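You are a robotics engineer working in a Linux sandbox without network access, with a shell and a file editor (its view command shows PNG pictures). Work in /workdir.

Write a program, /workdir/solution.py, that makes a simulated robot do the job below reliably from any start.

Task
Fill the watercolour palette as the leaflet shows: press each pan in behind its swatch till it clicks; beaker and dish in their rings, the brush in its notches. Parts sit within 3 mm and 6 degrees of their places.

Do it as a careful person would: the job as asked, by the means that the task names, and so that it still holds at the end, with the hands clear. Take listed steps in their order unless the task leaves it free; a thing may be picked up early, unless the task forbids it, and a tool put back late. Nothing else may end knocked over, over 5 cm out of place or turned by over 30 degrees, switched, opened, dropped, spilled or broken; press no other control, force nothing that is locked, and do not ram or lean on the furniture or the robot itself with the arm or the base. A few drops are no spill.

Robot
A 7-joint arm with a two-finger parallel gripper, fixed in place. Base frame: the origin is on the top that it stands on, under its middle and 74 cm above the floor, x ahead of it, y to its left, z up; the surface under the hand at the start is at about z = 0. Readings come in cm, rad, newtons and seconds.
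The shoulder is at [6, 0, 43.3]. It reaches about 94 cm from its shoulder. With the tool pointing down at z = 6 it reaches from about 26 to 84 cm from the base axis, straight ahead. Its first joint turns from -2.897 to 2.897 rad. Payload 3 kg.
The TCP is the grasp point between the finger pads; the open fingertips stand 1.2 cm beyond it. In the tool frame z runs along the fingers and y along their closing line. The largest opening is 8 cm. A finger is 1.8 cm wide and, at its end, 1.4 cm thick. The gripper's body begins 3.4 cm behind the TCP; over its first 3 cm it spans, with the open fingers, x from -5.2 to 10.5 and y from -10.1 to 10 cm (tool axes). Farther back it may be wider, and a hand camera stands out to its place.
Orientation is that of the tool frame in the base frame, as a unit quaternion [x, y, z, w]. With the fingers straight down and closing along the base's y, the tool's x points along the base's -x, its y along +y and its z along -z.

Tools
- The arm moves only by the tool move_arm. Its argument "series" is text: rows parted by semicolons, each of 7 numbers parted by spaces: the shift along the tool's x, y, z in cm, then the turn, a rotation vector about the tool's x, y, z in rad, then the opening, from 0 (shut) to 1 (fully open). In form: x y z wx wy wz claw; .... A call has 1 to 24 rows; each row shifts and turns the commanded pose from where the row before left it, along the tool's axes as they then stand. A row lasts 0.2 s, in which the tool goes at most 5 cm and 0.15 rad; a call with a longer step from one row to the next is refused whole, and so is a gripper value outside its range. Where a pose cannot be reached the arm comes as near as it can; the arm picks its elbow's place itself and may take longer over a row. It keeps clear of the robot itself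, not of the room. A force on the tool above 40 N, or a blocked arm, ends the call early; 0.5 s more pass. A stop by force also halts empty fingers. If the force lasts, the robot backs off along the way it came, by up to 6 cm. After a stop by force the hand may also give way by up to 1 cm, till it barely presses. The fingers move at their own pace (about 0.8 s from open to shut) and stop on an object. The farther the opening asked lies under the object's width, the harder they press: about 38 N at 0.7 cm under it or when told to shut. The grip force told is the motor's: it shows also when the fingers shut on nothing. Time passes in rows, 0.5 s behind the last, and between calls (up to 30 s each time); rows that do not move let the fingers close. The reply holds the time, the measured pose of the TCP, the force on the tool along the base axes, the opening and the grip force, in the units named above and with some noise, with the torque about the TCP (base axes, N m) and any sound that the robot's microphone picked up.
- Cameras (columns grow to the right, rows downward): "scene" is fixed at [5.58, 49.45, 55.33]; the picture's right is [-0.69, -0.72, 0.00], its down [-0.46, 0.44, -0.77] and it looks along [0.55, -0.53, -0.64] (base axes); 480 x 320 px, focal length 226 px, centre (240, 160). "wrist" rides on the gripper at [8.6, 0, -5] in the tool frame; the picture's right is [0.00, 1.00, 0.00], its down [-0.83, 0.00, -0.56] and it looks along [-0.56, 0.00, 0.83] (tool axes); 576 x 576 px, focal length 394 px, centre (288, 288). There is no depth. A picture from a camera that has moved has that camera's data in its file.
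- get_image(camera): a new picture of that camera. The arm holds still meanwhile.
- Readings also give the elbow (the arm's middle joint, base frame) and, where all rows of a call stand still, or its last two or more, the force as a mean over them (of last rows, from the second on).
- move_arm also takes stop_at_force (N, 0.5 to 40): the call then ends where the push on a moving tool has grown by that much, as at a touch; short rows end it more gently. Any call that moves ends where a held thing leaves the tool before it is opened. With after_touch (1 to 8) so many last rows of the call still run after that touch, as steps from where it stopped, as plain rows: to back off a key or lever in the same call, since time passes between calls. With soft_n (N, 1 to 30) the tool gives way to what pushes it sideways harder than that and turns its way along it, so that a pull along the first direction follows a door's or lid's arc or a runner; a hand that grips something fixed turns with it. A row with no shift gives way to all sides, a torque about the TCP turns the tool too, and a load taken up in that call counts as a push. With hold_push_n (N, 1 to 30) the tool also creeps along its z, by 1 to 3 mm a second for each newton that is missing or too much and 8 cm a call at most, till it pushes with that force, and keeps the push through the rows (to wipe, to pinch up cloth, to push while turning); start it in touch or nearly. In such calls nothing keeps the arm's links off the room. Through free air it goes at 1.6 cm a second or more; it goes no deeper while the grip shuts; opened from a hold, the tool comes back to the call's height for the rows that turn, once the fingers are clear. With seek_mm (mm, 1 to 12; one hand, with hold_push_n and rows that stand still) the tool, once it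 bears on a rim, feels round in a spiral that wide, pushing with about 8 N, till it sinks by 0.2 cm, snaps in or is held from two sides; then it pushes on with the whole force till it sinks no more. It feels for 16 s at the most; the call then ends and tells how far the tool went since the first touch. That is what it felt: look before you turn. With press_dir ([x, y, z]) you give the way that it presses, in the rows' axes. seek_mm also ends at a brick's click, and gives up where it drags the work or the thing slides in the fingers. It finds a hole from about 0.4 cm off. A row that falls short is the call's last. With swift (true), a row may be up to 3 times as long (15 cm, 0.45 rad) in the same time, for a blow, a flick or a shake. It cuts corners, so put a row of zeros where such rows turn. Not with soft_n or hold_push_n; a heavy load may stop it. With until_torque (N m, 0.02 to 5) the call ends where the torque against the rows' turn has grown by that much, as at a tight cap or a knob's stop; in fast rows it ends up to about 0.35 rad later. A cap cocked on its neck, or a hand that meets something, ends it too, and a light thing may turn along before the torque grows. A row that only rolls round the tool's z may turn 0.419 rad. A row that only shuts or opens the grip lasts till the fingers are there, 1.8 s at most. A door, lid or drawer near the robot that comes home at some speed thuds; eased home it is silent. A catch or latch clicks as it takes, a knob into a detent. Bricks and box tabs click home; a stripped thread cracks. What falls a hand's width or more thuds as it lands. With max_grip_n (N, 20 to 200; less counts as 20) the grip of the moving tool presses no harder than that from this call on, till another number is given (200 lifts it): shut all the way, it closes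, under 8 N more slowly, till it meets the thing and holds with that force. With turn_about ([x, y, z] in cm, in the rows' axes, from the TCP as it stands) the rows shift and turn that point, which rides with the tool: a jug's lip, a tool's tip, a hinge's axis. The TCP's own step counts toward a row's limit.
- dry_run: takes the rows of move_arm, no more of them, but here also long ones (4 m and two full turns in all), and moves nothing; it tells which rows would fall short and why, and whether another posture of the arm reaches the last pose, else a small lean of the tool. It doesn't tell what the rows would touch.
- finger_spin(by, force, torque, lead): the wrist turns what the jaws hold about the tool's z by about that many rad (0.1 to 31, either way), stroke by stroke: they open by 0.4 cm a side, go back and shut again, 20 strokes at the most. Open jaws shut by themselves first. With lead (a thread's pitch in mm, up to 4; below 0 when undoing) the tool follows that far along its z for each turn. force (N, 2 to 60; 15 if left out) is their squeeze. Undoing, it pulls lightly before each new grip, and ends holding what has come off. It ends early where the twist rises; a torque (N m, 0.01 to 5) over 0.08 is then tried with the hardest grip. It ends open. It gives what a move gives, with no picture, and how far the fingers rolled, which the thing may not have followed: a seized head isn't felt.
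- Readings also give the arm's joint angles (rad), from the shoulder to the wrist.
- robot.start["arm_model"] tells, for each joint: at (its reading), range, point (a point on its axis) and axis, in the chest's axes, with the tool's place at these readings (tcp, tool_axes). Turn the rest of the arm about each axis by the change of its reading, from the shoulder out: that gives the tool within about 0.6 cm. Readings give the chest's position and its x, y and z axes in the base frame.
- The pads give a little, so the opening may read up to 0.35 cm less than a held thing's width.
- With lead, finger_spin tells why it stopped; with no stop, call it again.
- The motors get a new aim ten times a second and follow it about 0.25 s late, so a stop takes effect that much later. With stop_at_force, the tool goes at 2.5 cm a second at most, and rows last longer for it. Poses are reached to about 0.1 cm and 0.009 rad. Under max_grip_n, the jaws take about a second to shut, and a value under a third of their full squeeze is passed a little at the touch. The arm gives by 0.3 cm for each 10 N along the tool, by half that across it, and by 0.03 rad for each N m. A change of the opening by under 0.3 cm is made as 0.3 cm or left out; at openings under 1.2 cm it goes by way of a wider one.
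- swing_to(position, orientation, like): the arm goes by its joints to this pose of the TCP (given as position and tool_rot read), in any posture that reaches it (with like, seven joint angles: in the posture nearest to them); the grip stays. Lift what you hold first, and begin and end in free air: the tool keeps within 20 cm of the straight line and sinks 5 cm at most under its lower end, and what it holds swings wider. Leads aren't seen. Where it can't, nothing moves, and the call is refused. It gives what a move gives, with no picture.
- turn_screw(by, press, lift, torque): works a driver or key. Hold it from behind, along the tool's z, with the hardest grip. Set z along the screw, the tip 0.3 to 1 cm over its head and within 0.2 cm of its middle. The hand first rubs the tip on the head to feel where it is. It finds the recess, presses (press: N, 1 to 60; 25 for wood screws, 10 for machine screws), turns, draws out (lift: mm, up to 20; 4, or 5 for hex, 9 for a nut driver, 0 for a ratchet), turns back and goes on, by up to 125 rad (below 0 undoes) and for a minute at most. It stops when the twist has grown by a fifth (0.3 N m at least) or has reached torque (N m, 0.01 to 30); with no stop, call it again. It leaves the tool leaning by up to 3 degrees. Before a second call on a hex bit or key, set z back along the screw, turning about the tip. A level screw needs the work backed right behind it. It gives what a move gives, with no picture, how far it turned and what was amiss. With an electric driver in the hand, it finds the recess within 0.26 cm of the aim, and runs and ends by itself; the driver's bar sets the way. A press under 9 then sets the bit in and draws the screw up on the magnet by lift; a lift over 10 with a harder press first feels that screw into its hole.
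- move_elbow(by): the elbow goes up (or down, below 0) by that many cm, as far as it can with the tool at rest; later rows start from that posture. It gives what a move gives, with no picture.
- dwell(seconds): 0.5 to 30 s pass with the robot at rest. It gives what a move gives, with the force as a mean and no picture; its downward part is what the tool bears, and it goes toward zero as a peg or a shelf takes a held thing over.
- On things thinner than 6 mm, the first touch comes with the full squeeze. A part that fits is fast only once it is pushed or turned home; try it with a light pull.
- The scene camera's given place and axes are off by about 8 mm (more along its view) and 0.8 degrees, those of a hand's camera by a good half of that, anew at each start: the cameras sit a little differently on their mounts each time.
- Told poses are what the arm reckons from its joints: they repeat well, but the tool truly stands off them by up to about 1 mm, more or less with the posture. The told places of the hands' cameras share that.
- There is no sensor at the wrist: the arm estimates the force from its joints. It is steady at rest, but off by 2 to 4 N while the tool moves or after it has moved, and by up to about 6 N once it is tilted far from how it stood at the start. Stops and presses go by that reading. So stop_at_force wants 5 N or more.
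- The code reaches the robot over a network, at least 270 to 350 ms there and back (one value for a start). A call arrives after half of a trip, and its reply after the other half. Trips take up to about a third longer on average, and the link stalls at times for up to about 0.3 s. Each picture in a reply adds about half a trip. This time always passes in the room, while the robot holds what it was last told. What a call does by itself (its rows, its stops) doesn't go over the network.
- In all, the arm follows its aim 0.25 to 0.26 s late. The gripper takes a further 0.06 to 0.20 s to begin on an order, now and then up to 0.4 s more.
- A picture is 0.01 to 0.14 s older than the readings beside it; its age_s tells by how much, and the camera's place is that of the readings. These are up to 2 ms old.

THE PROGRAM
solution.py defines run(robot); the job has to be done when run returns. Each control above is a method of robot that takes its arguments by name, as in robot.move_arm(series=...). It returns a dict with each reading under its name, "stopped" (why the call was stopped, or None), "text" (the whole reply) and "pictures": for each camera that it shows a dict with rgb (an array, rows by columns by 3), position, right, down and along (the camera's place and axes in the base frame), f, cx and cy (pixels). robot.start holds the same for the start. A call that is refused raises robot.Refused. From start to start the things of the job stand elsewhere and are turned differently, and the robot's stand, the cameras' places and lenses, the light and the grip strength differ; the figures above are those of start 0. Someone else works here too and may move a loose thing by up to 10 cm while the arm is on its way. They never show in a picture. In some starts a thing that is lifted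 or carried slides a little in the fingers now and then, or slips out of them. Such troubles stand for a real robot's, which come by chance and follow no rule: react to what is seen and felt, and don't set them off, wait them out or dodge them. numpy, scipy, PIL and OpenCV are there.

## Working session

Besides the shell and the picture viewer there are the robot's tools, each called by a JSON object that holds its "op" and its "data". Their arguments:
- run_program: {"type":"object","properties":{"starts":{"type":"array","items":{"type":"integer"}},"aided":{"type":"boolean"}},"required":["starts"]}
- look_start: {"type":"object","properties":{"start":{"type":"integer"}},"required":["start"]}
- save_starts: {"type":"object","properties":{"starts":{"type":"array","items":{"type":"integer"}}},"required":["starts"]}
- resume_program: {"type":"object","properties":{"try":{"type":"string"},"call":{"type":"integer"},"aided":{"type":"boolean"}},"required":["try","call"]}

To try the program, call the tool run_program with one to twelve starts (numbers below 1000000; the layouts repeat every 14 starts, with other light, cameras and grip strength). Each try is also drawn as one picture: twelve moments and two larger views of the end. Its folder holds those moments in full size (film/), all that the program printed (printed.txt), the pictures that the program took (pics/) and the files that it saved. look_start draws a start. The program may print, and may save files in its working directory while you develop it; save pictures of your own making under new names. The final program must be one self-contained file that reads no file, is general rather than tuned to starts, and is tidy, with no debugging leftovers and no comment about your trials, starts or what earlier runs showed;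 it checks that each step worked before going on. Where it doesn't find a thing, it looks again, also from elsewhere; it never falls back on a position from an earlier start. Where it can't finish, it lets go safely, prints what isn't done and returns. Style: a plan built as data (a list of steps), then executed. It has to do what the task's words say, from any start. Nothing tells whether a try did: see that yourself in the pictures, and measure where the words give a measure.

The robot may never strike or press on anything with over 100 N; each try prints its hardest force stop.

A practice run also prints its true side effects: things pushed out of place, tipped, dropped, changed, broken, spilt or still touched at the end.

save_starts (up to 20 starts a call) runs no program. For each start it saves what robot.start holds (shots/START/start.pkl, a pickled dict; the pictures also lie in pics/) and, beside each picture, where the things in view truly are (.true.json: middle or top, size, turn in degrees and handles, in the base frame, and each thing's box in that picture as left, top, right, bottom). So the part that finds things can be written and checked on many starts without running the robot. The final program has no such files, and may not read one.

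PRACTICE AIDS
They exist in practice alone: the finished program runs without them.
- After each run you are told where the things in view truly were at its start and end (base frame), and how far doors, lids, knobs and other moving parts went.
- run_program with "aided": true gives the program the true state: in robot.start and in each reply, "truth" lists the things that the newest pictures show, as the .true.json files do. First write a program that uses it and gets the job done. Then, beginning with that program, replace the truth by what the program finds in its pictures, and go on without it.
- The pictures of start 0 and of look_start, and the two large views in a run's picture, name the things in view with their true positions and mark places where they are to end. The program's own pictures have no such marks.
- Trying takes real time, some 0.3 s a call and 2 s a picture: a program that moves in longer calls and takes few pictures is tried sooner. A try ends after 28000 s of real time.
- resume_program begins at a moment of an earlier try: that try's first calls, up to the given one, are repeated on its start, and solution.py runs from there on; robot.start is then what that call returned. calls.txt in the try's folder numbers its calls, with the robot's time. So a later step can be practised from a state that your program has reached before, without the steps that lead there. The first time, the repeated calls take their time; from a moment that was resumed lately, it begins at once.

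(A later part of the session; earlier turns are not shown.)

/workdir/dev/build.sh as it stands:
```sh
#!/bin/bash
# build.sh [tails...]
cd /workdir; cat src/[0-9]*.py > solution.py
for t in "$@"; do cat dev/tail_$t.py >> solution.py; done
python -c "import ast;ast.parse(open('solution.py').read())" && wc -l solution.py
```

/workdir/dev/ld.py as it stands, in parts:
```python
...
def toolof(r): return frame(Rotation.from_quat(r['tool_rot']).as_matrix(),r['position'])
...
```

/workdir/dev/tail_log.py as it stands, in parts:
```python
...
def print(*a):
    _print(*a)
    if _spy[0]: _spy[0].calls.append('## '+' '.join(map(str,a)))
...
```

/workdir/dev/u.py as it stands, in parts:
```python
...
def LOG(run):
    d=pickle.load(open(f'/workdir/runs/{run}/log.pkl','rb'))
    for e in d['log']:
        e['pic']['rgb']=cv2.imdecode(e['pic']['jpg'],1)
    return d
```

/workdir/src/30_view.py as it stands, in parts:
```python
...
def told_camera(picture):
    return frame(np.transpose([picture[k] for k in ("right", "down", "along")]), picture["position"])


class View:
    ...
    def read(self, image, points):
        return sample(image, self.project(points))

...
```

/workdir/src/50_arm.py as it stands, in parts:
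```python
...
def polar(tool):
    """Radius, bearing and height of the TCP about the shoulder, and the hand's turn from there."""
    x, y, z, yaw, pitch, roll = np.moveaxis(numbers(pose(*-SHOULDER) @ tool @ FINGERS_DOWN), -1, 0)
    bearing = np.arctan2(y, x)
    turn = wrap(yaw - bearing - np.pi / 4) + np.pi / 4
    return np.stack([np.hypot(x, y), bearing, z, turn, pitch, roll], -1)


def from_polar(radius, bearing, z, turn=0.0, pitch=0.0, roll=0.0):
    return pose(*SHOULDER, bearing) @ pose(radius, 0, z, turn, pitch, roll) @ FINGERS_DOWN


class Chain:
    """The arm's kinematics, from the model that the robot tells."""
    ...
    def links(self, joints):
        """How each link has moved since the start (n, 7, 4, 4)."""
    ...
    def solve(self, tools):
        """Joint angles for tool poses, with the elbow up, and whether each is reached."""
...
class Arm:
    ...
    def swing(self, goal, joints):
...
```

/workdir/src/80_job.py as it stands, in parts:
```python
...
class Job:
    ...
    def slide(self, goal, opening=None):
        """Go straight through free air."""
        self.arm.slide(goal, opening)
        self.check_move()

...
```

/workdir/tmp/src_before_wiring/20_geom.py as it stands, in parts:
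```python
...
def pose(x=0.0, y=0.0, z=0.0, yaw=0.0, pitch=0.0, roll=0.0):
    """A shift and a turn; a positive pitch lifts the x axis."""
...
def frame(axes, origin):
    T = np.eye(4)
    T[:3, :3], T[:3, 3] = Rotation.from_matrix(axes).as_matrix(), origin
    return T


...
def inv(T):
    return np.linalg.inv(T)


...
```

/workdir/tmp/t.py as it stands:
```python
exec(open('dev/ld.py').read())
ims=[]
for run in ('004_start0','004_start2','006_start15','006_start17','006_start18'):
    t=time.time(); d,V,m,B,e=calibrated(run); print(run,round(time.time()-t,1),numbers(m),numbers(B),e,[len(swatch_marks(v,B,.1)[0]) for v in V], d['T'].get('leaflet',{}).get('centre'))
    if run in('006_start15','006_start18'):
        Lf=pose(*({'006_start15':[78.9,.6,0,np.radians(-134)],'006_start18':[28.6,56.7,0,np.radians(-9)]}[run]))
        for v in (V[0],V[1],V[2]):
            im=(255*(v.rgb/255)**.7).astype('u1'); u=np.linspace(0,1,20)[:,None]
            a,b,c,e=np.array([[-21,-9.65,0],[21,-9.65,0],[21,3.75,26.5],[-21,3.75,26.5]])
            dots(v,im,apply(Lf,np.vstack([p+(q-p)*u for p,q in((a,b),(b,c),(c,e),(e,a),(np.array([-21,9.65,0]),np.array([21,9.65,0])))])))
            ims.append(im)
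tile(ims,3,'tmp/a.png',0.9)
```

```bash
cd /workdir && cat src/60_plan.py
```

```text
# ---------------------------------------------------------------------------------------
# Choosing grasps, places and routes
# ---------------------------------------------------------------------------------------

TABLE_SOLID = box((-200, 200), (-200, 200), (-10, 0))[None]
PICK_PLAY, RELEASE_PLAY = 1.2, 0.8
CARRY_LEVEL = 6.0
# Stops on a route: the share of the way, the rise, and the share of the way back to mid-reach.
ROUTES = ([[]] + [[(0.5, rise, 0)] for rise in (0, 2.5, 5)]
          + [[(0.25, rise, 0), (0.75, rise, 0)] for rise in (0, 2.5, 5)]
          + [[(share, rise, inward) for share in (0, 0.33, 0.67, 1)]
             for rise in (2.5, 5, 10, 20, 32) for inward in (0, 0.3, 0.8)])


@dataclass(eq=False)
class Grasp:
    """The tool's pose in the thing's frame, and the thing's pose in the tool frame once it is held."""
    thing: Thing
    tool: np.ndarray
    held: np.ndarray
    width: float
    opening: float
    depth: float  # of the fingertips under the thing's top
    cost: float


def over(T, solid, along=(0, 0, 1)):
    """A pose moved in a direction until its solid is at the level of carrying, or by 2 cm at least."""
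    boxes = T @ solid
    lowest = (boxes[:, 2, 3] - np.abs(boxes[:, 2, :3]).sum(1)).min()
    return pose(*np.multiply(along, max(2.0, CARRY_LEVEL - lowest) / along[2])) @ T


def aimed(target, distance, turn, pitch, in_tool):
    """The pose of the tool that puts a point into the middle of the picture."""
    x, y, z = np.transpose(target)
    heading = polar(pose(x, y))[..., 1] + turn
    return pose(x, y, z, heading, pitch) @ FINGERS_DOWN @ pose(*-apply(in_tool, [(0, 0, distance)])[0])


def grasps(thing):
    """Ways to take a thing as it lies, the plainest first.

    A grasp that is twisted or rolled a little leaves a thing with flat sides square in the fingers.
    """
    shape, face = thing.shape, resting(thing.pose)[1]
    half = np.abs(FACES[face, :3, :3]) @ shape.half
    circular = shape.round and QUARTER_TURNS[face] != 1
    turn, twist, pitch, roll, height, shift = grid(
        np.radians(np.arange(0, 360, 15 if circular else 90)),
        (0, -0.22, 0.22) if shape is PAN else (0,),
        np.radians([0, -10, 10, -20, 20, -27, 27, -33, 33, -40, -47]),
        (0, -0.2, 0.2, -0.4, 0.4) if shape is BRUSH else (0, -0.12, 0.12),
        shape.heights,
        (0, -1, 1, -2, 2) if shape is BRUSH else (0, -0.5, 0.5) if circular else (0,)).T
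    width = 2 * np.where(np.abs(np.sin(turn)) > 0.5, half[0], half[1])
    opening = width + PICK_PLAY + 2 * np.abs(twist)
    tips = pose(shift + 0.7 * np.sin(pitch), 0, height - half[2] + 0.9 * np.abs(np.sin(pitch)), 0, pitch)
    tools, squares = (inv(FACES[face]) @ T @ tips @ FINGERS_DOWN @ pose(z=-FINGERTIP)
                      for T in (pose(yaw=turn + twist, roll=roll), pose(yaw=turn, roll=roll * (shape is BRUSH))))
    cost = (1.5 * np.abs(pitch) + 4 * np.abs(twist) + 10 * np.abs(roll)
            + 0.3 * (height != shape.heights[0]) + 2 * np.abs(shift) / half[0])
    order = np.argsort(cost, kind="stable")
    return [Grasp(thing, tools[i], inv(squares[i]), width[i], opening[i], 2 * half[2] - height[i], cost[i])
            for i in order[opening[order] < FULL_OPENING]]


class Bench:
    """What is known of the table, and which moves are free on it."""

    def __init__(self, chain, things):
        self.chain, self.things = chain, things
        self.board = self.leaflet = self.rest = None
        self.table_points = [np.zeros(2)]

    def supports(self):
        """Boxes that the fingertips may come very near to."""
        placed = ((self.board, BOARD_SOLID), (self.rest, REST_SOLID))
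        return np.concatenate([TABLE_SOLID] + [T @ solid for T, solid in placed if T is not None])

    def obstacles(self, *without):
        """All other boxes."""
        return np.concatenate([self.fixtures()] + [t.pose @ t.shape.solid for t in self.things
                                                   if t.pose is not None and t not in without])

    def fixtures(self):
        """The robot's stand, the leaflet and, since a wall may be there, all that lies behind it."""
        if self.leaflet is None:
            return STAND_SOLID
        back = (inv(self.board) @ self.leaflet)[1, 3] + 19.5
        wall = self.board @ box((-200, 200), (back, back + 100), (-10, 200))
        return np.concatenate([STAND_SOLID, self.leaflet @ LEAFLET_SOLID, [wall]])

    def screens(self, *without):
        """Boxes that may hide a thing, and that it can't lie in."""
        return np.concatenate([self.board @ BOARD_SOLID[:1], self.obstacles(*without)])

    def table(self):
        """Points all over the part of the table that the arm can work on."""
        points = apply(self.board, grid(steps(48, 3), steps(24, 3) - 3, [-1]))
        radius = polar(pose(*points.T))[:, 0]
        return points[(radius > 15) & (radius < 87)]

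    def in_sight(self, eye, points):
        """Which of the points are on that part of the table and not hidden from the eye."""
        x, y, _ = apply(inv(self.board), points).T
        return (np.abs(x) < 55) & (np.abs(y + 2) < 32) & ~behind(eye, points, self.screens())

    def locate(self, views):
        """Find all things afresh, upright on the table or on the brush's rest."""
        for thing in self.things:
            thing.pose = None
        for shape, floor in ((BEAKER, 0), (BRUSH, REST_FLOOR), (DISH, 0), (PAN, 0)):
            things = [thing for thing in self.things if thing.shape is shape]
            found = sightings(views, things, [(0, floor)], self.in_sight, self.screens())
            doubts = np.minimum([[sighting.doubt(thing) for sighting in found] for thing in things], 0.3)
            for i, j in zip(*linear_sum_assignment(doubts)):
                if doubts[i, j] < 0.3:
                    things[i].pose = found[j].pose
                    self.table_points.append(found[j].pose[:2, 3])
            if shape is BRUSH:
                self.rest = things[0].pose

    def move_board(self, board):
        for thing in self.things:
            if thing.done:
                thing.pose = board @ inv(self.board) @ thing.pose
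        self.board = board

    def ease(self, ways, hands, supports, obstacles):
        """The cost of taking each hand along its way (n, stops, 4, 4); infinite where it can't go."""
        cost, stops = np.full(len(ways), np.inf), ways.shape[1]
        hands = np.broadcast_to(hands, (len(ways),) + hands.shape[-3:])
        free = np.flatnonzero(clearance(ways[:, :1] @ hands, np.concatenate([supports, obstacles]), 0.2) > 0.1)
        if len(free):
            joints, reached = self.chain.solve(ways[free].reshape(-1, 4, 4))
            solid = self.chain.solid(joints, np.repeat(hands[free], stops, 0))
            near, room = (clearance(solid, boxes, 1.0).reshape(-1, stops).min(1) for boxes in (supports, obstacles))
            strain = np.maximum(0, 0.3 - np.minimum(joints - self.chain.low, self.chain.high - joints)).sum(1)
            good = reached.reshape(-1, stops).all(1) & (near > 0.02) & (room > 0.1)
            cost[free[good]] = (2 * (1 - room) ** 2 + strain.reshape(-1, stops).max(1))[good]
        return cost

    def viewpoints(self, points, distance, in_tool, least=1, earlier=()):
        """A few poses of the tool that show the points from about that distance, unlike earlier views."""
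        near = np.linalg.norm(points[:, None] - points, axis=2) < 0.3 * distance
        aims = np.unique(np.round(near @ points / near.sum(1, keepdims=True) / (0.2 * distance)), axis=0,
                         return_index=True)[1]
        aim, turn, pitch = grid(aims, (0, -0.9, 0.9, 2.4), (-0.45, -0.2, -0.75, 0.05)).T
        middles = (near @ points / near.sum(1, keepdims=True))[aim.astype(int)]
        tools = aimed(middles, distance, turn, pitch, in_tool)
        cost = self.ease(tools[:, None], hand_solid(FULL_OPENING) @ np.diag([1.2, 1.2, 1.2, 1]),
                         pose(z=CARRY_LEVEL) @ TABLE_SOLID, self.obstacles())
        cost += 0.3 * np.abs(turn) + np.abs(pitch + 0.45)
        for view in earlier:
            cost += 4 * np.exp(-np.sum(((tools @ in_tool)[:, :3, 3] - view.eye) ** 2, 1) / (0.6 * distance) ** 2)
        tools, cost = tools[np.isfinite(cost)], cost[np.isfinite(cost)]
        seen = np.zeros((len(tools), len(points)), bool)
        for row, camera in zip(seen, tools @ in_tool):
            x, y, z = apply(inv(camera), points).T
            row[:] = ((np.abs(x) < 0.6 * z) & (y > -0.6 * z) & (y < 0.25 * z) & (z < 1.3 * distance)
                      & ~behind(camera[:3, 3], points, self.fixtures()))
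        chosen = []
        while seen.size and seen.sum(1).max() >= least:
            best = np.argmax(seen.sum(1) / (1 + 0.3 * cost))
            chosen.append(tools[best])
            seen &= ~seen[best]
        return sorted(chosen, key=lambda tool: polar(tool)[1])

    def free_spot(self, thing):
        """A place on the bare table, in easy reach, at which a thing can be taken from all sides."""
        outline = cv2.convexHull(np.array(self.table_points, np.float32))
        spots = from_polar(*grid(np.arange(38, 66, 3), steps(2.4, 0.06), [0]).T)[:, :3, 3]
        spots = spots[[cv2.pointPolygonTest(outline, (x, y), False) > 0 for x, y, _ in spots]]
        others = np.concatenate([self.supports()[1:], self.obstacles(thing)])
        room = clearance(pose(*spots.T)[:, None] @ box((0, 0.1), (0, 0.1), (0, 6)), others, 12.0)
        return spots[np.argmax(room - 0.05 * np.linalg.norm(spots - thing.pose[:3, 3], axis=1))]

    def choose_place(self, grasp, spot, final):
        """Where to put a held thing: its pose, whether that is its place, and the cost.

        If its place is out of the question it goes to the free spot, as upright as can be.
        """
        thing, tool = grasp.thing, inv(grasp.held)
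        hand = hand_solid(grasp.width + RELEASE_PLAY)

        def best(poses, extra):
            ways = pose(z=[0, 1.5, 4.2]) @ (poses @ tool)[:, None]
            cost = extra + self.ease(ways, hand, self.supports(), self.obstacles(thing))
            cost += 0.05 * np.abs(polar(poses @ tool)[:, 3] - 0.5)
            return poses[np.argmin(cost)], cost.min()

        if final:
            place, cost = best(self.board @ thing.place @ thing.shape.turns, 0.0)
            if np.isfinite(cost):
                return place, True, cost
        face, lean, turn = grid(range(len(FACES)), (0, -0.2, 0.2), (0, np.pi / 2)).T
        faces = FACES[face.astype(int)]
        lying = pose(pitch=lean) @ pose(yaw=-numbers(faces @ tool @ FINGERS_DOWN)[:, 3]) @ faces
        height = np.abs(lying[:, 2, :3]) @ thing.shape.half
        poses = pose(spot[0], spot[1], height, polar(pose(*spot))[1] + turn) @ lying
        place, cost = best(poses, 1.2 + 3 * QUARTER_TURNS[face.astype(int)] + 3 * np.abs(lean))
        return place, False, cost

    def choose_grasp(self, thing, final, shunned=(), without=()):
        """The grasp that costs least, with putting the thing down counted in; None if there is none."""
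        options = [g for g in grasps(thing) if not any(np.allclose(g.tool, s.tool) for s in shunned)]
        supports = np.concatenate([self.supports(), thing.pose @ thing.shape.solid])
        obstacles, spot = self.obstacles(thing, *without), self.free_spot(thing)
        best, least = None, np.inf
        for batch in (options[i:i + 48] for i in range(0, len(options), 48)):
            if batch[0].cost >= least:
                break
            ways = thing.pose @ np.array([g.tool for g in batch])[:, None] @ pose(z=[0, -1.5, -3.5, -CARRY_LEVEL])
            costs = self.ease(ways, hand_solid([g.opening for g in batch]), supports, obstacles)
            costs += [g.cost for g in batch]
            for i in np.argsort(costs)[:6]:
                if costs[i] < least:
                    total = costs[i] + self.choose_place(batch[i], spot, final)[2]
                    if total < least:
                        best, least = batch[i], total
        return best

    def routes(self, start, joints, goal, hand, *without):
        """Free routes for the hand, each a list of tool poses with their joint angles."""
        ends = polar(np.array([start, goal]))
        obstacles = np.concatenate([pose(z=CARRY_LEVEL - 2) @ TABLE_SOLID, self.obstacles(*without)])
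        share, rise, inward = np.array([stop for route in ROUTES for stop in route]).T
        stops = ends[0] + np.outer(share, ends[1] - ends[0])
        stops[:, 0] += inward * (45 - stops[:, 0])
        stops[:, 2] = np.maximum(stops[:, 2], ends[:, 2].min() + rise)
        stops[:, 4:] *= 1 - inward[:, None]
        poses = np.concatenate([from_polar(*stops.T), [goal]])
        angles, reached = self.chain.solve(poses)
        tight = []
        for route, end in zip(ROUTES, np.cumsum([len(route) for route in ROUTES])):
            chosen = [*range(end - len(route), end), -1]
            if not reached[chosen].all():
                continue
            path = np.concatenate([np.linspace(a, b, 3 + int(np.abs(b - a).max() / 0.03))
                                   for a, b in itertools.pairwise([joints, *angles[chosen]])])
            solid = self.chain.solid(path, hand)
            room = clearance(solid, obstacles, 1.5)
            gone = np.r_[0, np.cumsum(np.linalg.norm(np.diff(solid[:, -1, :3, 3], axis=0), axis=1))]
            wanted = np.minimum(1.5, np.minimum(room[0] + 0.2 * gone, room[-1] + 0.2 * (gone[-1] - gone)))
            if (room > wanted - 0.15).all():
                yield list(zip(poses[chosen], angles[chosen]))
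            elif room.min() > min(0.1, room[0] - 0.05):
                tight.append((np.sum(np.maximum(0, wanted - room)), chosen))
        for _, chosen in sorted(tight):
            yield list(zip(poses[chosen], angles[chosen]))
```

```bash
cd /workdir && cat src/80_job.py; cat dev/tail_log.py dev/tail_drop.py dev/ld.py dev/sub.py
```

```text
# ---------------------------------------------------------------------------------------
# The job
# ---------------------------------------------------------------------------------------

# The steps in the leaflet's order: the thing, its shape, its colour and its place in the board frame.
PLAN = ([(f"{name} pan", PAN, colour, pose(x, y, 0.7)) for (name, colour), (x, y, _) in zip(PAINTS.items(), BAYS)]
        + [("beaker", BEAKER, (18, 24, 60), pose(9.8, 5.8, 2.6)),
           ("dish", DISH, (195, 180, 160), pose(9.8, -1.8, 1.0)),
           ("brush", BRUSH, (120, 12, 8), pose(-0.4, -7.8, 1.35))])
TRIES = 10
# Views of the swatches for calibration: the turn from their bearing, the pitch and the distance.
CALIBRATION_VIEWS = ((0, -0.3, 38), (-1.2, -0.3, 23), (0, -0.1, 20), (1.5, -0.3, 23))
# A thing is gone where it matches less than GONE, and is surely there where it matches more than THERE.
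GONE, THERE = 0.22, 0.3


class Job:
    def __init__(self, robot):
        self.robot, self.arm = robot, Arm(robot)
        self.things = [Thing(*step) for step in PLAN]
        self.bench = Bench(self.arm.chain, self.things)
        self.in_tool = inv(self.arm.tool) @ told_camera(robot.start["pictures"]["wrist"])
        self.mount, self.side_errors = np.eye(4), []
        self.grasp = None
        self.missing = {}

    # Moving and looking

    def look(self):
        picture = self.robot.get_image(camera="wrist")["pictures"]["wrist"]
        return View(picture, self.in_tool, self.arm.width, self.mount, STAND_SOLID[:0 if self.grasp else 1])

    def route(self, goal):
        arm, grasp = self.arm, self.grasp
        hand, carried = hand_solid(arm.width), ()
        if grasp:
            hand, carried = np.concatenate([hand, grasp.held @ grasp.thing.shape.solid]), (grasp.thing,)
        return next(self.bench.routes(arm.tool, arm.joints, goal, hand, *carried), None)

    def travel(self, goal):
        """Go through free air to a pose of the tool."""
        route = self.route(goal)
        if route is None:
            raise Trouble("there is no free route")
        for tool, joints in route:
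            self.arm.swing(tool, joints)
            self.check_move()

    def slide(self, goal, opening=None):
        """Go straight through free air."""
        self.arm.slide(goal, opening)
        self.check_move()

    def check_move(self):
        self.check_hold()
        if self.arm.stopped:
            raise Trouble(f"the arm was stopped ({self.arm.stopped})")

    def check_hold(self):
        grasp = self.grasp
        if grasp and self.arm.width < grasp.width - 0.6:
            self.grasp = None
            self.lose(grasp.thing, self.arm.tool @ grasp.held)
            raise Trouble(f"the {grasp.thing.name} is not in the fingers")

    def views(self, points, distance, least=1, earlier=()):
        """Pictures that show the points."""
        views = []
        for tool in self.bench.viewpoints(points, distance, self.in_tool, least, earlier):
            if self.route(tool):
                self.travel(tool)
                views.append(self.look())
        return views

    def views_around(self, point, distance, count):
        """Pictures of one point from several sides."""
        views = []
        for _ in range(count):
            views += self.views(point[None], distance, earlier=views)
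        return views

    # Finding things

    def find_board(self):
        """Rise and turn the hand on the spot till the board is seen, then calibrate on it."""
        arm, bench = self.arm, self.bench
        arm.slide(pose(z=max(0, 40 - arm.tool[2, 3])) @ arm.tool, pace=4)
        radius, bearing, height = polar(arm.tool)[:3]
        for turn in (0, 1.0, 2.0, 3.0, -1.9, -1.0):
            self.travel(from_polar(radius, bearing, height, turn))
            board, value = spot_board(self.look())
            if value > 0.85:
                break
        else:
            raise Trouble("the board is not to be seen")
        bench.board = board
        bench.leaflet = board @ pose(0, 12, -BOARD_TOP, roll=LEAFLET_LEAN)
        views = []
        for turn, pitch, distance in CALIBRATION_VIEWS:
            self.travel(aimed(apply(board, SWATCHES).mean(0), distance, turn, pitch, self.in_tool))
            views.append(self.look())
        self.mount, bench.board, error = calibrate(views, [spot_board(view)[0] for view in views])
        if error > 0.8:
            raise Trouble("the camera could not be calibrated")
        return views

    def survey(self):
        """Find the board and the leaflet, then the loose things, from high up and again from close by."""
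        bench = self.bench
        board_views = self.find_board()
        views = self.views(bench.table(), 48, least=3)
        leaflet, value = spot_leaflet(board_views + views, bench.board)
        if value > 0.5:
            bench.leaflet = leaflet
        bench.locate(views)
        if any(thing.pose is None for thing in self.things):
            views += self.views(bench.table(), 42, earlier=views)
            bench.locate(views)
        found = [thing.pose[:3, 3] for thing in self.things if thing.pose is not None]
        if not found:
            raise Trouble("the loose things are not to be seen")
        bench.locate(views + self.views(np.array(found), 28))

    def lose(self, thing, last_pose):
        thing.pose, thing.done, self.missing[thing] = None, False, last_pose[:3, 3] * (1, 1, 0)

    def review(self, views, things, correct=True):
        """Give up as missing the things that the views don't show where they were, and correct the others."""
        for thing in things:
            sighting = thing.pose is not None and appraise(views, thing.shape, thing.pose,
                                                           self.bench.screens(thing), 0.6)
            if sighting and sighting.score < GONE:
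                self.lose(thing, thing.pose)
            elif sighting and sighting.score > THERE and correct:
                thing.pose = sighting.pose

    def loose(self, *without):
        return [thing for thing in self.things if not thing.done and thing.pose is not None and thing not in without]

    def search(self, thing):
        """Look for a thing near where it went missing and all over the table, then again from other sides."""
        bench, earlier = self.bench, []
        nearby = self.missing.pop(thing, bench.board[:3, 3]) + grid(steps(10, 2.5), steps(10, 2.5), [0])
        lies = list(itertools.product(thing.shape.faces, (0, BOARD_TOP)))
        for points, distance in ((nearby, 34), (nearby, 30), (bench.table(), 48), (bench.table(), 40)):
            views = self.views(points, distance, 3, earlier)
            earlier += views
            self.review(views, self.loose())
            for lead in sightings(views, [thing], lies, bench.in_sight, bench.screens())[:3]:
                if lead.doubt(thing) < 0.5 and self.study(thing, lead.pose[:3, 3]):
                    return

    def study(self, thing, point):
        """Look closely at what may be a missing thing, and take up its pose if it is."""
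        views, screens = self.views_around(point, 22 + max(thing.shape.half), 3), self.bench.screens()
        T = tumbled(views, thing, point, screens)
        if T is not None and appraise(views, thing.shape, T, screens).doubt(thing) < 0:
            thing.pose = T
        return thing.pose is not None

    # Taking and putting

    def approach(self, thing, final):
        """Bring the open fingers close over a thing, watching it and its neighbours, and return the grasp."""
        arm, bench, shunned, sought = self.arm, self.bench, [], [thing]
        for _ in range(TRIES):
            if thing.pose is None:
                self.search(thing)
            if thing.pose is None:
                raise Lost(f"the {thing.name} is nowhere to be seen")
            for other in list(self.missing):
                sought.append(other)
                self.search(other)
            grasp = thing.pose is not None and bench.choose_grasp(thing, final, shunned)
            if grasp is None:
                self.make_room(thing, final)
            if not grasp:
                continue
            planned = thing.pose @ grasp.tool
            hover = over(planned, hand_solid(grasp.opening)[len(PALM_SOLID):], -planned[:3, 2])
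            arm.grip(grasp.opening)
            self.travel(hover)
            views = [self.look()]
            self.review(views, [thing])
            self.review(views, self.loose(*sought), correct=False)
            if self.missing or np.abs(thing.pose @ grasp.tool - planned).max() > 0.6:
                continue
            planned = thing.pose @ grasp.tool
            self.slide(planned @ pose(z=-grasp.depth - 1.0))
            self.review([self.look()], [thing])
            if not self.missing and np.abs(thing.pose @ grasp.tool - planned).max() < 0.4:
                if arm.reaches(thing.pose @ grasp.tool):
                    return grasp
                shunned.append(grasp)
            self.slide(hover)
        raise Trouble("no grasp came about")

    def take(self, thing, final):
        arm, grasp = self.arm, self.approach(thing, final)
        pick = thing.pose @ grasp.tool
        self.slide(pick @ pose(z=-grasp.depth - 0.3))
        if not arm.slide(pick, pace=0.4, stop_at_force=12):
            self.lose(thing, thing.pose)
            raise Trouble("the fingers met something")
        arm.grip(0)
        if abs(arm.width - grasp.width) > 0.6:
            arm.grip(grasp.opening)
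            self.lose(thing, thing.pose)
            raise Trouble("the fingers did not shut on it as they should")
        self.grasp = grasp
        self.slide(over(pick, grasp.held @ thing.shape.solid, -pick[:3, 2]))

    def make_room(self, thing, final):
        """Set aside the neighbour that keeps the hand from a thing."""
        for other in sorted(self.loose(thing), key=lambda t: np.linalg.norm((t.pose - thing.pose)[:3, 3]))[:4]:
            if self.bench.choose_grasp(thing, final, without=[other]) and self.bench.choose_grasp(other, False):
                self.take(other, False)
                self.put(False)
                return
        raise Trouble("there is no way to take it")

    def measure_hold(self):
        """See whether the thing has slid down, along or round in the fingers, and where the board is.

        A pan is held in the very middle, so where it seems not to be, the camera's mount is off.
        """
        view, grasp = self.look(), self.grasp
        guess, about = view.tool @ grasp.held, pose(*view.tool[:3, 3], numbers(view.tool @ FINGERS_DOWN)[3])
        T, score = fit([view], grasp.thing.shape, guess, (0.3, 0.4, 0.6, 0, 0.16, 0), about, 0.15)
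        x, y, z, _, pitch, _ = numbers(inv(about) @ T @ inv(guess) @ about)
        if score > GONE:
            slide = pose(x * (abs(x) > 0.2), 0, z * (z < -0.15), 0, pitch * (abs(pitch) > 0.08))
            grasp.held = inv(view.tool) @ about @ slide @ inv(about) @ guess
        if score > THERE and grasp.thing.shape is PAN:
            self.side_errors.append(self.mount[0, 3] - y)
            self.mount = pose(np.median(self.side_errors) - self.mount[0, 3]) @ self.mount
            view.remount(self.mount)
        self.bench.move_board(follow_board(view, self.bench.board))

    def put(self, final):
        """Set the held thing into its place if it is final and within reach, else onto a free spot."""
        arm, bench, grasp = self.arm, self.bench, self.grasp
        thing, spot = grasp.thing, bench.free_spot(grasp.thing)
        place, _, _ = bench.choose_place(grasp, spot, final)
        for _ in range(3):
            self.travel(over(place, thing.shape.solid) @ inv(grasp.held))
            self.measure_hold()
            planned, (place, home, cost) = place, bench.choose_place(grasp, spot, final)
            if np.isfinite(cost) and np.abs(place - planned).max() < 0.6:
                break
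        else:
            raise Trouble("there is no way to put it down")
        tool, arm.clicks = place @ inv(grasp.held), 0
        self.slide(pose(z=1.6) @ tool)
        miss = (pose(z=1.6) @ tool - arm.tool)[:3, 3]
        arm.slide(pose(*miss[:2], -0.25) @ tool, pace=0.25, stop_at_force=7)
        self.check_hold()
        if home and thing.shape is PAN:
            self.press_in()
        else:
            self.release()
        self.grasp, thing.pose = None, place
        self.slide(pose(z=7) @ arm.aim)
        if home:
            thing.done = self.in_place(thing)
        if not thing.done and (home or resting(place)[1]):
            self.lose(thing, place)

    def release(self, push=0.0):
        self.arm.slide(pose(z=-push) @ self.arm.tool)
        self.arm.grip(self.grasp.width + RELEASE_PLAY)

    def press_in(self):
        """Press the held pan till it clicks and let go; once more if it is heard to pop out again."""
        arm = self.arm
        for _ in range(3):
            start = arm.tool
            for depth in (0.5, 0.8, 1.0, 1.2):
                if arm.clicks < 1 and arm.push < 28:
                    arm.slide(pose(z=-depth) @ start, pace=0.2)
            if arm.clicks < 1:
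                break
            self.release(0.15)
            if arm.clicks > 0:
                return
            arm.grip(0)
            self.check_hold()
        raise Trouble("it did not click in")

    def in_place(self, thing):
        """Whether pictures show a thing in its place, measured from the swatches."""
        bench, offsets = self.bench, []
        for view in [self.look()] if thing.shape is PAN else self.views_around(thing.pose[:3, 3], 28, 2):
            place = follow_board(view, bench.board) @ inv(bench.board) @ thing.pose
            sighting = appraise([view], thing.shape, place, bench.screens(thing), 0.6)
            if sighting:
                offsets.append(np.r_[(inv(place) @ sighting.pose)[:2, 3], sighting.score])
        self.report(thing, offsets)
        return True

    def report(self, thing, offsets):
        pass

    # Carrying out the plan

    def recover(self):
        """Get the hand into free air and empty."""
        arm, grasp = self.arm, self.grasp
        if grasp:
            self.slide(over(arm.tool, grasp.held @ grasp.thing.shape.solid))
            self.put(False)
        else:
            self.slide(over(arm.tool, hand_solid(arm.width)[len(PALM_SOLID):], -arm.tool[:3, 2]))

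    def step(self, thing):
        """Bring a thing into its place, starting over whenever something goes wrong."""
        troubled = False
        for _ in range(TRIES):
            try:
                if troubled:
                    self.recover()
                    troubled = False
                self.take(thing, True)
                self.put(True)
            except Trouble as trouble:
                print(f"{thing.name}: {trouble}")
                troubled = True
            if thing.done:
                return
        raise Lost(f"the {thing.name} could not be put in its place")


class Lost(Exception):
    pass


def run(robot):
    job = Job(robot)
    job.survey()
    for thing in job.things:
        job.step(thing)


# ---- dev tail: logging ----
import pickle, sys, time, traceback
NAMES={**{f'{c} pan':f'{c} paint pan' for c in PAINTS},'beaker':'water beaker','dish':'porcelain dish','brush':'mop brush'}
class Spy:
    def __init__(s,robot):
        s._r=robot; s.start=robot.start; s.Refused=robot.Refused; s.last=robot.start; s.log=[]; s.T={}; s.calls=[]; s.fresh={}; s.job=None; s.n=0
        s.note(robot.start)
    def note(s,r):
        s.fresh={t['name']:t for t in r.get('truth') or []}; s.T.update(s.fresh)
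    def __getattr__(s,name):
        f=getattr(s._r,name)
        def g(**k):
            who=[]; fr=sys._getframe(1)
            while fr and fr.f_code.co_name!='run': who.append(fr.f_code.co_name); fr=fr.f_back
            s.n+=1
            try: r=f(**k)
            except s.Refused as x:
                s.calls.append(f'{s.n} {name} {"<".join(who[:3])} REFUSED {x}'); raise
            if name=='get_image':
                s.note(r); p=dict(r['pictures'][k['camera']]); p['jpg']=cv2.imencode('.png',p.pop('rgb'))[1]; j=s.job
                s.log.append(dict(name=[w for w in who[1:] if w not in('views','views_around')][0],who=who,n=s.n,pic=p,reading={k:v for k,v in s.last.items() if k not in('pictures','truth')},truth=r.get('truth'),
                    mount=j.mount,board=j.bench.board,leaflet=j.bench.leaflet,poses={t.name:t.pose for t in j.things},done=[t.name for t in j.things if t.done],
                    grasp=j.grasp and (j.grasp.thing.name,j.grasp.held.copy(),j.grasp.width),current=getattr(j,'current',None)))
                s.calls.append(f'{s.n} picture {len(s.log)-1} {"<".join(who[1:4])}')
            elif name=='dry_run': s.calls.append(f'{s.n} dry {r["text"][:150]}')
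            else:
                s.last=r
                x=[l for l in r['text'].split('\n') if not l.startswith(('t:','position','tool_rot','wrist_force','torque','grip_','joint','elbow','chest','stops so','mean force'))]
                s.calls.append(f"{s.n} {r['t']:.0f}s {name[:5]} {'<'.join(who[:3])} p={r['position']} F={r['wrist_force']} w={r['grip_width']} g={r['grip_force']} q3={r['joint angles'][2]:.2f} {' | '.join(x)}")
            return r
        return g
_print=print; _spy=[None]
def print(*a):
    _print(*a)
    if _spy[0]: _spy[0].calls.append('## '+' '.join(map(str,a)))
_init=Job.__init__; _step=Job.step; _run=run
def init(s,robot): _init(s,robot); robot.job=s
def step(s,t): s.current=t.name; s.robot.calls.append('== '+t.name); return _step(s,t)
def report(s,t,o):
    r=s.robot.T.get(NAMES[t.name]); b=s.robot.T.get('palette board')
    s.robot.calls.append(f'## in_place {t.name} {np.round(o,2).tolist()} truth {r and b and (apply(inv(pose(*b["centre"][:2],1.8,np.radians(b["yaw"]))@t.place),[r["centre"]])[0].round(2),r["tilt"])}')
Job.report=report
Job.__init__=init; Job.step=step
def run(robot):
    spy=_spy[0]=Spy(robot); t0=time.time()
    try: _run(spy)
    except Exception: _print(traceback.format_exc()[-420:])
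    finally:
        pickle.dump(dict(log=spy.log,T=spy.T,start=dict(robot.start)),open('log.pkl','wb')); open('trace.txt','w').write('\n'.join(spy.calls)+'\n')
        _print('real %.0f s, cpu %.0f s'%(time.time()-t0,time.process_time()))


# ---- dev tail: drop things on purpose and search for them ----
def _run(robot):
    job=Job(robot); job.survey(); arm,b=job.arm,job.bench
    rng=np.random.default_rng(int(robot.start['position'][0]*100))
    for t in job.things[:4]: job.step(t)
    for t in [job.things[i] for i in (12,13,4,5,6,7,8,9,10,11,14)]:
        job.current=t.name; robot.calls.append('== drop '+t.name)
        try:
            job.take(t,False); g=job.grasp
            for _ in range(20):
                onboard=rng.random()<.4
                p=apply(b.board,[(rng.uniform(-11,11),rng.uniform(-7,5),0)])[0] if onboard else b.free_spot(t)+np.r_[rng.normal(0,2,2),0]
                r,bearing=polar(pose(*p))[:2]; tilt=rng.choice([0,.3,.6,.9])
                tool=from_polar(r,bearing,0,rng.uniform(-.5,1.5),-tilt*rng.random(),tilt*rng.uniform(-.7,.7))
                goal=pose(z=rng.uniform(0,2))@over(tool,np.concatenate([hand_solid(8),g.held@t.shape.solid]))
                if job.route(goal): break
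            job.travel(goal); arm.grip(8); job.grasp=None; job.lose(t,arm.tool@g.held); robot.dwell(seconds=2)
            job.search(t)
            r=robot.T[NAMES[t.name]]; T=t.pose
            print(t.name,'board' if onboard else '',r['centre'][2],r['tilt'],'->','NONE' if T is None else ((T[:3,3]-r['centre']).round(1).tolist(),round(np.degrees(np.arccos(np.clip(T[2,2],-1,1)))),int(resting(T)[1])))
        except (Trouble,Lost) as x:
            print(t.name,x); job.recover()
import sys,glob,time; sys.path.insert(0,'/workdir/dev')
from u import *
import u
for f in sorted(glob.glob('/workdir/src/[0-9]*.py')): exec(compile(open(f).read(),f,'exec'))
np.set_printoptions(suppress=True,precision=3,linewidth=170)
def toolof(r): return frame(Rotation.from_quat(r['tool_rot']).as_matrix(),r['position'])
def views(d,mount=np.eye(4),names=None):
    out=[]
    for e in d['log']:
        if e['pic']['rgb'].shape[0]!=576 or (names and e['name'] not in names): continue
        v=View(e['pic'],inv(toolof(d['start']))@told_camera(d['start']['pictures']['wrist']),e['reading']['grip_width'],mount,STAND_SOLID[:0 if e.get('grasp') else 1]); v.name=e['name']; v.e=e; out.append(v)
    return out
def dots(v,im,P,c=(0,255,0),s=1):
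    for q in v.project(np.reshape(P,(-1,3))):
        if abs(q).max()<3000: cv2.circle(im,tuple(np.round(((q+.5)*s-.5)*16).astype(int)),12,c,-1,cv2.LINE_AA,4)
def calibrated(run):
    d=LOG(run); V=views(d); C=[v for v in V if v.name=='cal']
    m,B,e=calibrate(C,[spot_board(v)[0] for v in C])
    for v in V: v.remount(m)
    return d,V,m,B,e
def tpose(t): return pose(*t['centre'],np.radians(t['yaw']))
RUNS=['010_start0','011_start11','012_start1','012_start2','012_start4','012_start5','012_start6','012_start7']
NAMES={**{f'{c} pan':f'{c} paint pan' for c in PAINTS},'beaker':'water beaker','dish':'porcelain dish','brush':'mop brush'}
def truth(v,name): return next((t for t in v.e['truth'] or [] if t['name']==NAMES.get(name,name)),None)
def crop(v,c,half,size,im=None):
    u=v.project(np.array([c],float))[0]; r=half/v.pixel_size(np.array(c,float)); s=size/(2*r)
    M=np.array([[s,0,size/2-s*u[0]],[0,s,size/2-s*u[1]]])
    return cv2.warpAffine((v.rgb if im is None else im).astype('u1'),M,(size,size),flags=cv2.INTER_CUBIC),M
def mark(im,M,uv,c=(0,255,0),r=14):
    for q in np.reshape(uv,(-1,2))@M[:,:2].T+M[:,2]:
        if abs(q).max()<3000: cv2.circle(im,tuple(np.round(q*16).astype(int)),r,c,-1,cv2.LINE_AA,4)
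def label(im,t): cv2.putText(im,t,(2,11),0,.4,(0,0,0),3); cv2.putText(im,t,(2,11),0,.4,(255,255,255),1)
def shapeof(n): return PAN if 'pan' in n else {'beaker':BEAKER,'dish':DISH,'brush':BRUSH}[n]
def wirepx(v,shape,T):
    p,d,l,r,c=shape.wires; e=apply(inv(T),[v.eye])[0]; l,r=(((e-p)*n).sum(1)>0 for n in(l,r))
    return v.project(apply(T,p[(l^r)|l&c]))
def shown(v,shape,T,half,size,text='',c=(0,255,0)):
    im,M=crop(v,T[:3,3],half,size); mark(im,M,wirepx(v,shape,T),c); label(im,text); return im
def bench_at(d,i):
    e=d['log'][i]; b=Bench(Chain(d['start']),[Thing(*p) for p in PLAN]); b.board,b.leaflet=e['board'],e['leaflet']
    for t in b.things: t.pose=e['poses'][t.name]; t.done=t.name in e['done']
    first=next(x for x in d['log'] if x['current']); b.rest=first['poses']['brush']; b.table_points+=[p[:2,3] for p in first['poses'].values() if p is not None]
    return b
def sub(f,a,b,n=1):
    f='/workdir/src/'+f if '/' not in f else f
    s=open(f).read(); assert s.count(a)>=1,(f,a); open(f,'w').write(s.replace(a,b,n))
def between(f,a,b,new):
    f='/workdir/src/'+f; s=open(f).read(); i=s.index(a); j=s.index(b,i); open(f,'w').write(s[:i]+new+s[j:])
```

```bash
cd /workdir && cat dev/u.py | head -40; ls runs; cat > dev/t25.py <<'E'
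exec(open('dev/ld.py').read())
for run in ['013_start3','014_start10']:
    d=LOG(run); s=d['start']
    print(run,[k for k in s]); print(s['text'][:600])
    print({k:v for k,v in s['pictures']['wrist'].items() if k!='rgb'})
    ch=Chain(s)
    R=[]
    for e in d['log']:
        r=e['reading']; T=toolof(r); C=told_camera(e['pic'])
        F=ch.links(np.array([r['joint angles']]))[0,6]@ch.tool
        R.append(np.r_[(inv(T)@C)[:3,3],(inv(F)@C)[:3,3],Rotation.from_matrix((inv(T)@C)[:3,:3]).as_rotvec()])
    R=np.array(R); print(R.mean(0),R.std(0)); print(R[:30])
E
python dev/t25.py
```

```text
import pickle, numpy as np, cv2, json
def L(path,cam='wrist'):
    return pickle.load(open(path,'rb'))['pictures'][cam]
def tile(ims,n,out,scale=1.0):
    ims=[cv2.resize(i,None,fx=scale,fy=scale,interpolation=cv2.INTER_CUBIC if scale>1 else cv2.INTER_AREA) for i in ims]
    h=max(i.shape[0] for i in ims); w=max(i.shape[1] for i in ims)
    ims=[np.pad(i,((0,h-i.shape[0]),(0,w-i.shape[1]),(0,0))) for i in ims]
    while len(ims)%n: ims.append(ims[0]*0)
    cv2.imwrite(out,np.vstack([np.hstack(ims[i:i+n]) for i in range(0,len(ims),n)])[:,:,::-1])
def ray(p,u,v):
    d=np.array(p['along'])+np.array(p['right'])*(u-p['cx'])/p['f']+np.array(p['down'])*(v-p['cy'])/p['f']
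    return np.array(p['position'],float),d
def onz(p,u,v,z):
    o,d=ray(p,u,v); return o+d*(z-o[2])/d[2]
def rect(p,img,z,x0,x1,y0,y1,s,O=np.zeros(2),yaw=0):
    xs=np.arange(x0,x1,s)+s/2; ys=np.arange(y1,y0,-s)-s/2
    X,Y=np.meshgrid(xs,ys); c,n=np.cos(yaw),np.sin(yaw)
    P=np.stack([O[0]+c*X-n*Y,O[1]+n*X+c*Y,X*0+z],-1)-p['position']
    w=P@p['along']; w=np.where(w>1,w,np.nan)
    u=P@p['right']/w*p['f']+p['cx']-.5; v=P@p['down']/w*p['f']+p['cy']-.5
    return cv2.remap(img,np.nan_to_num(u,nan=-9).astype('f4'),np.nan_to_num(v,nan=-9).astype('f4'),cv2.INTER_CUBIC)
def ST(s): return pickle.load(open(f'/workdir/shots/{s}/start.pkl','rb'))
def LOG(run):
    d=pickle.load(open(f'/workdir/runs/{run}/log.pkl','rb'))
    for e in d['log']:
        e['pic']['rgb']=cv2.imdecode(e['pic']['jpg'],1)
    return d
002_start1
003_start0
004_start0
004_start2
005_start0
006_start14
006_start15
006_start16
006_start17
006_start18
006_start19
006_start20
007_start13
008_start0
009_start0
010_start0
011_start1
011_start11
011_start2
011_start4
011_start5
011_start6
012_start1
012_start2
012_start4
012_start5
012_start6
012_start7
013_start3
013_start8
014_start10
014_start9
013_start3 ['stopped', 'text', 't', 'position', 'tool_rot', 'wrist_force', 'torque', 'grip_width', 'grip_force', 'joint angles', 'elbow', 'chest position', 'chest axes', 'truth', 'pictures', 'arm_model']
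t: 0.0
position: [44.84, -18.45, 32.03]
tool_rot: [0.0, 1.0, 0.001, 0.0]
wrist_force: [0.0, 0.0, 0.0]
torque: [0.0, 0.0, 0.0]
grip_width: 7.99
grip_force: 0.1
joint angles: [0.414, -0.274, -0.876, 2.583, -0.305, 0.761, -0.218]
elbow: [5.42, -7.2, 75.2]
chest position: [-0.0, -0.01, 43.3]
chest axes: [[1.0, 0.0002, 0.0], [-0.0002, 1.0, 0.0], [0.0, 0.0, 1.0]]
{'position': array([ 36.26, -18.61,  37.14]), 'right': array([-0.001,  1.   ,  0.001]), 'down': array([0.827, 0.001, 0.562]), 'along': array([ 0.562,  0.001, -0.827]), 'f': 394.1, 'cx': 288.0, 'cy': 288.0, 'age_s': 0.089}
[ 8.68  -0.114 -5.09   8.684 -0.116 -5.086 -0.468 -0.468  1.519] [0.071 0.084 0.027 0.077 0.091 0.039 0.001 0.001 0.001]
[[ 8.505 -0.162 -5.097  8.53  -0.187 -5.089 -0.47  -0.468  1.517]
 [ 8.656 -0.179 -5.099  8.648 -0.167 -5.086 -0.467 -0.469  1.517]
 [ 8.661 -0.198 -5.096  8.657 -0.196 -5.117 -0.469 -0.469  1.519]
 [ 8.465 -0.085 -5.125  8.441 -0.079 -5.121 -0.47  -0.469  1.516]
 [ 8.634 -0.139 -5.071  8.645 -0.138 -5.077 -0.467 -0.469  1.516]
 [ 8.785 -0.007 -5.045  8.808  0.031 -5.03  -0.465 -0.467  1.52 ]
 [ 8.588 -0.127 -5.131  8.567 -0.112 -5.106 -0.468 -0.47   1.519]
 [ 8.455 -0.132 -5.176  8.459 -0.141 -5.148 -0.468 -0.468  1.518]
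 [ 8.646 -0.144 -5.051  8.656 -0.18  -5.054 -0.468 -0.467  1.522]
 [ 8.755  0.021 -5.02   8.723  0.056 -5.081 -0.464 -0.47   1.518]
 [ 8.505 -0.054 -5.129  8.545 -0.092 -5.078 -0.469 -0.469  1.519]
 [ 8.596 -0.117 -5.089  8.585 -0.117 -5.109 -0.466 -0.472  1.516]
 [ 8.659 -0.154 -5.092  8.637 -0.06  -5.121 -0.467 -0.469  1.518]
 [ 8.687 -0.139 -5.086  8.705 -0.141 -5.084 -0.467 -0.468  1.52 ]
 [ 8.764  0.053 -5.129  8.802  0.074 -5.086 -0.468 -0.466  1.521]
 [ 8.77   0.093 -5.116  8.788  0.062 -5.131 -0.465 -0.468  1.52 ]
 [ 8.767  0.088 -5.081  8.702  0.033 -5.1   -0.466 -0.469  1.519]
 [ 8.787  0.075 -5.079  8.804  0.09  -5.064 -0.469 -0.467  1.521]
 [ 8.679 -0.168 -5.097  8.654 -0.132 -5.129 -0.468 -0.469  1.518]
 [ 8.697 -0.125 -5.116  8.643 -0.193 -5.181 -0.468 -0.469  1.52 ]
 [ 8.651 -0.146 -5.086  8.695 -0.089 -5.086 -0.467 -0.468  1.517]
 [ 8.655 -0.176 -5.103  8.661 -0.179 -5.073 -0.467 -0.469  1.52 ]
 [ 8.745 -0.103 -5.036  8.748 -0.096 -5.027 -0.468 -0.467  1.519]
 [ 8.764 -0.088 -5.103  8.783 -0.051 -5.086 -0.466 -0.466  1.52 ]
 [ 8.721 -0.169 -5.076  8.706 -0.101 -5.041 -0.465 -0.47   1.518]
 [ 8.699 -0.156 -5.039  8.722 -0.165 -5.002 -0.467 -0.469  1.518]
 [ 8.694 -0.157 -5.098  8.656 -0.174 -5.132 -0.468 -0.468  1.519]
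 [ 8.712 -0.159 -5.121  8.663 -0.106 -5.097 -0.466 -0.469  1.518]
 [ 8.692 -0.184 -5.062  8.682 -0.11  -5.038 -0.468 -0.469  1.518]
 [ 8.654 -0.126 -5.11   8.688 -0.139 -5.113 -0.466 -0.468  1.517]]
014_start10 ['stopped', 'text', 't', 'position', 'tool_rot', 'wrist_force', 'torque', 'grip_width', 'grip_force', 'joint angles', 'elbow', 'chest position', 'chest axes', 'truth', 'pictures', 'arm_model']
t: 0.0
position: [49.06, 26.89, 31.03]
tool_rot: [-0.001, 1.0, 0.0, 0.0]
wrist_force: [0.0, 0.0, 0.0]
torque: [0.0, 0.0, 0.0]
grip_width: 8.01
grip_force: 0.0
joint angles: [0.539, 0.054, 0.019, 2.344, -0.002, 0.744, 0.559]
elbow: [14.39, 5.2, 74.42]
chest position: [-0.0, 0.01, 43.31]
chest axes: [[1.0, 0.0002, 0.0], [-0.0002, 1.0, 0.0], [0.0, 0.0, 1.0]]
{'position': array([40.57, 26.95, 36.11]), 'right': array([-0.003,  1.   , -0.   ]), 'down': array([0.827, 0.002, 0.562]), 'along': array([ 0.562,  0.001, -0.827]), 'f': 394.1, 'cx': 288.0, 'cy': 288.0, 'age_s': 0.11}
[ 8.561  0.011 -5.095  8.558 -0.    -5.083 -0.468 -0.468  1.519] [0.065 0.089 0.036 0.073 0.088 0.048 0.001 0.001 0.002]
[[ 8.519 -0.002 -5.084  8.491  0.032 -5.111 -0.468 -0.468  1.521]
 [ 8.519  0.056 -5.125  8.493 -0.064 -5.168 -0.468 -0.468  1.52 ]
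 [ 8.619  0.12  -5.098  8.632  0.15  -5.046 -0.466 -0.467  1.52 ]
 [ 8.523  0.052 -5.126  8.493  0.02  -5.087 -0.467 -0.469  1.521]
 [ 8.581 -0.113 -5.08   8.569 -0.109 -5.086 -0.468 -0.467  1.52 ]
 [ 8.538  0.139 -5.14   8.512  0.115 -5.144 -0.464 -0.468  1.516]
 [ 8.577  0.085 -5.099  8.558  0.102 -5.097 -0.468 -0.468  1.519]
 [ 8.604  0.113 -5.1    8.579  0.1   -5.114 -0.467 -0.467  1.518]
 [ 8.579 -0.114 -5.117  8.527 -0.035 -5.144 -0.467 -0.469  1.52 ]
 [ 8.497 -0.015 -5.12   8.507 -0.096 -5.01  -0.468 -0.468  1.522]
 [ 8.574  0.112 -5.079  8.575  0.039 -5.096 -0.467 -0.468  1.519]
 [ 8.561  0.081 -5.2    8.565  0.024 -5.157 -0.466 -0.467  1.519]
 [ 8.519  0.005 -5.116  8.511 -0.044 -5.097 -0.468 -0.468  1.52 ]
 [ 8.53   0.097 -5.079  8.503  0.067 -5.111 -0.467 -0.468  1.518]
 [ 8.494  0.008 -5.076  8.555  0.066 -5.024 -0.469 -0.468  1.517]
 [ 8.521  0.    -5.066  8.559 -0.016 -5.087 -0.469 -0.468  1.517]
 [ 8.533 -0.034 -5.066  8.564  0.003 -5.02  -0.47  -0.468  1.519]
 [ 8.495 -0.013 -5.1    8.501 -0.03  -5.09  -0.469 -0.466  1.519]
 [ 8.501 -0.014 -5.07   8.569 -0.059 -5.08  -0.469 -0.469  1.518]
 [ 8.497 -0.039 -5.106  8.499 -0.026 -5.069 -0.468 -0.467  1.519]
 [ 8.468 -0.012 -5.054  8.435 -0.119 -5.134 -0.469 -0.467  1.52 ]
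 [ 8.444 -0.034 -5.132  8.41  -0.038 -5.149 -0.467 -0.466  1.519]
 [ 8.531 -0.092 -5.101  8.53  -0.043 -5.053 -0.468 -0.468  1.518]
 [ 8.506 -0.025 -4.986  8.555 -0.055 -4.962 -0.466 -0.468  1.52 ]
 [ 8.503 -0.053 -5.057  8.523 -0.061 -5.063 -0.468 -0.469  1.519]
 [ 8.5   -0.058 -5.06   8.532 -0.122 -5.067 -0.468 -0.468  1.519]
 [ 8.643  0.05  -5.124  8.601  0.062 -5.091 -0.467 -0.468  1.517]
 [ 8.588  0.108 -5.133  8.681  0.055 -5.064 -0.467 -0.468  1.519]
 [ 8.522 -0.007 -5.166  8.553 -0.072 -5.1   -0.468 -0.468  1.521]
 [ 8.637 -0.099 -5.11   8.609 -0.101 -5.073 -0.467 -0.469  1.521]]
```

```bash
cd /workdir && ls runs/014_start10 runs/014_start10/pics | head -20; sed -n 1,14p runs/014_start10/calls.txt | cut -c1-250; cat runs/014_start10/pics/$(ls runs/014_start10/pics | grep json | sed -n 4p) | head -c 900
```

```text
runs/014_start10:
calls.txt
film
film.png
log.pkl
pics
printed.txt
solution.py
trace.txt

runs/014_start10/pics:
000_scene.json
000_scene.png
000_wrist.json
000_wrist.png
003_wrist.json
003_wrist.png
006_wrist.json
006_wrist.png
008_wrist.json
1 1.3 s move_arm
2 3.1 s swing_to
3 3.4 s get_image
4 5.9 s swing_to
5 6.2 s get_image
6 9.3 s swing_to
7 9.6 s get_image
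8 11.8 s swing_to
9 12.1 s get_image
10 14.6 s swing_to
11 14.9 s get_image
12 18.7 s swing_to
13 19.0 s get_image
14 20.8 s swing_to
{"position": [44.84, 11.36, 38.18], "right": [-0.2843, 0.9588, -0.0001], "down": [0.9172, 0.2721, 0.2907], "along": [0.2788, 0.0825, -0.9568], "f": 394.1, "cx": 288.0, "cy": 288.0, "age_s": 0.131}
```

```bash
cd /workdir && cat > dev/tail_probe.py <<'E'


def run(robot):
    np.set_printoptions(suppress=True,precision=3,linewidth=170)
    job=Job(robot); arm=job.arm
    def T(r): return frame(Rotation.from_quat(r['tool_rot']).as_matrix(),r['position'])
    def show(tag):
        r=robot.get_image(camera='wrist'); C=told_camera(r['pictures']['wrist'])
        if tag=='0': print(list(r), r['text'][:200])
        d=robot.dwell(seconds=1); r2=robot.get_image(camera='wrist'); C2=told_camera(r2['pictures']['wrist'])
        print(tag,'aim-read',(arm.aim-arm.tool)[:3,3],'drift',(T(d)-arm.tool)[:3,3],'camdrift',(C2-C)[:3,3],'in_tool',(inv(T(d))@C2)[:3,3])
    arm.slide(pose(z=10)@arm.tool); show('0')
    for i,(r,b,z,t,p) in enumerate([(45,0,30,0,0),(45,0,30,1.5,0),(60,0,30,0,0),(45,0.6,30,0,0),(45,0,30,0,0),(45,0,20,0,-.3)]):
        g=from_polar(r,b+polar(arm.tool)[1]*0,z,t,p); j,_=arm.chain.solve(g[None]); arm.swing(g,j[0]); show('swing')
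        arm.slide(pose(z=-3)@g); show('slide')
E
dev/build.sh probe
```

```text
1448 solution.py
```

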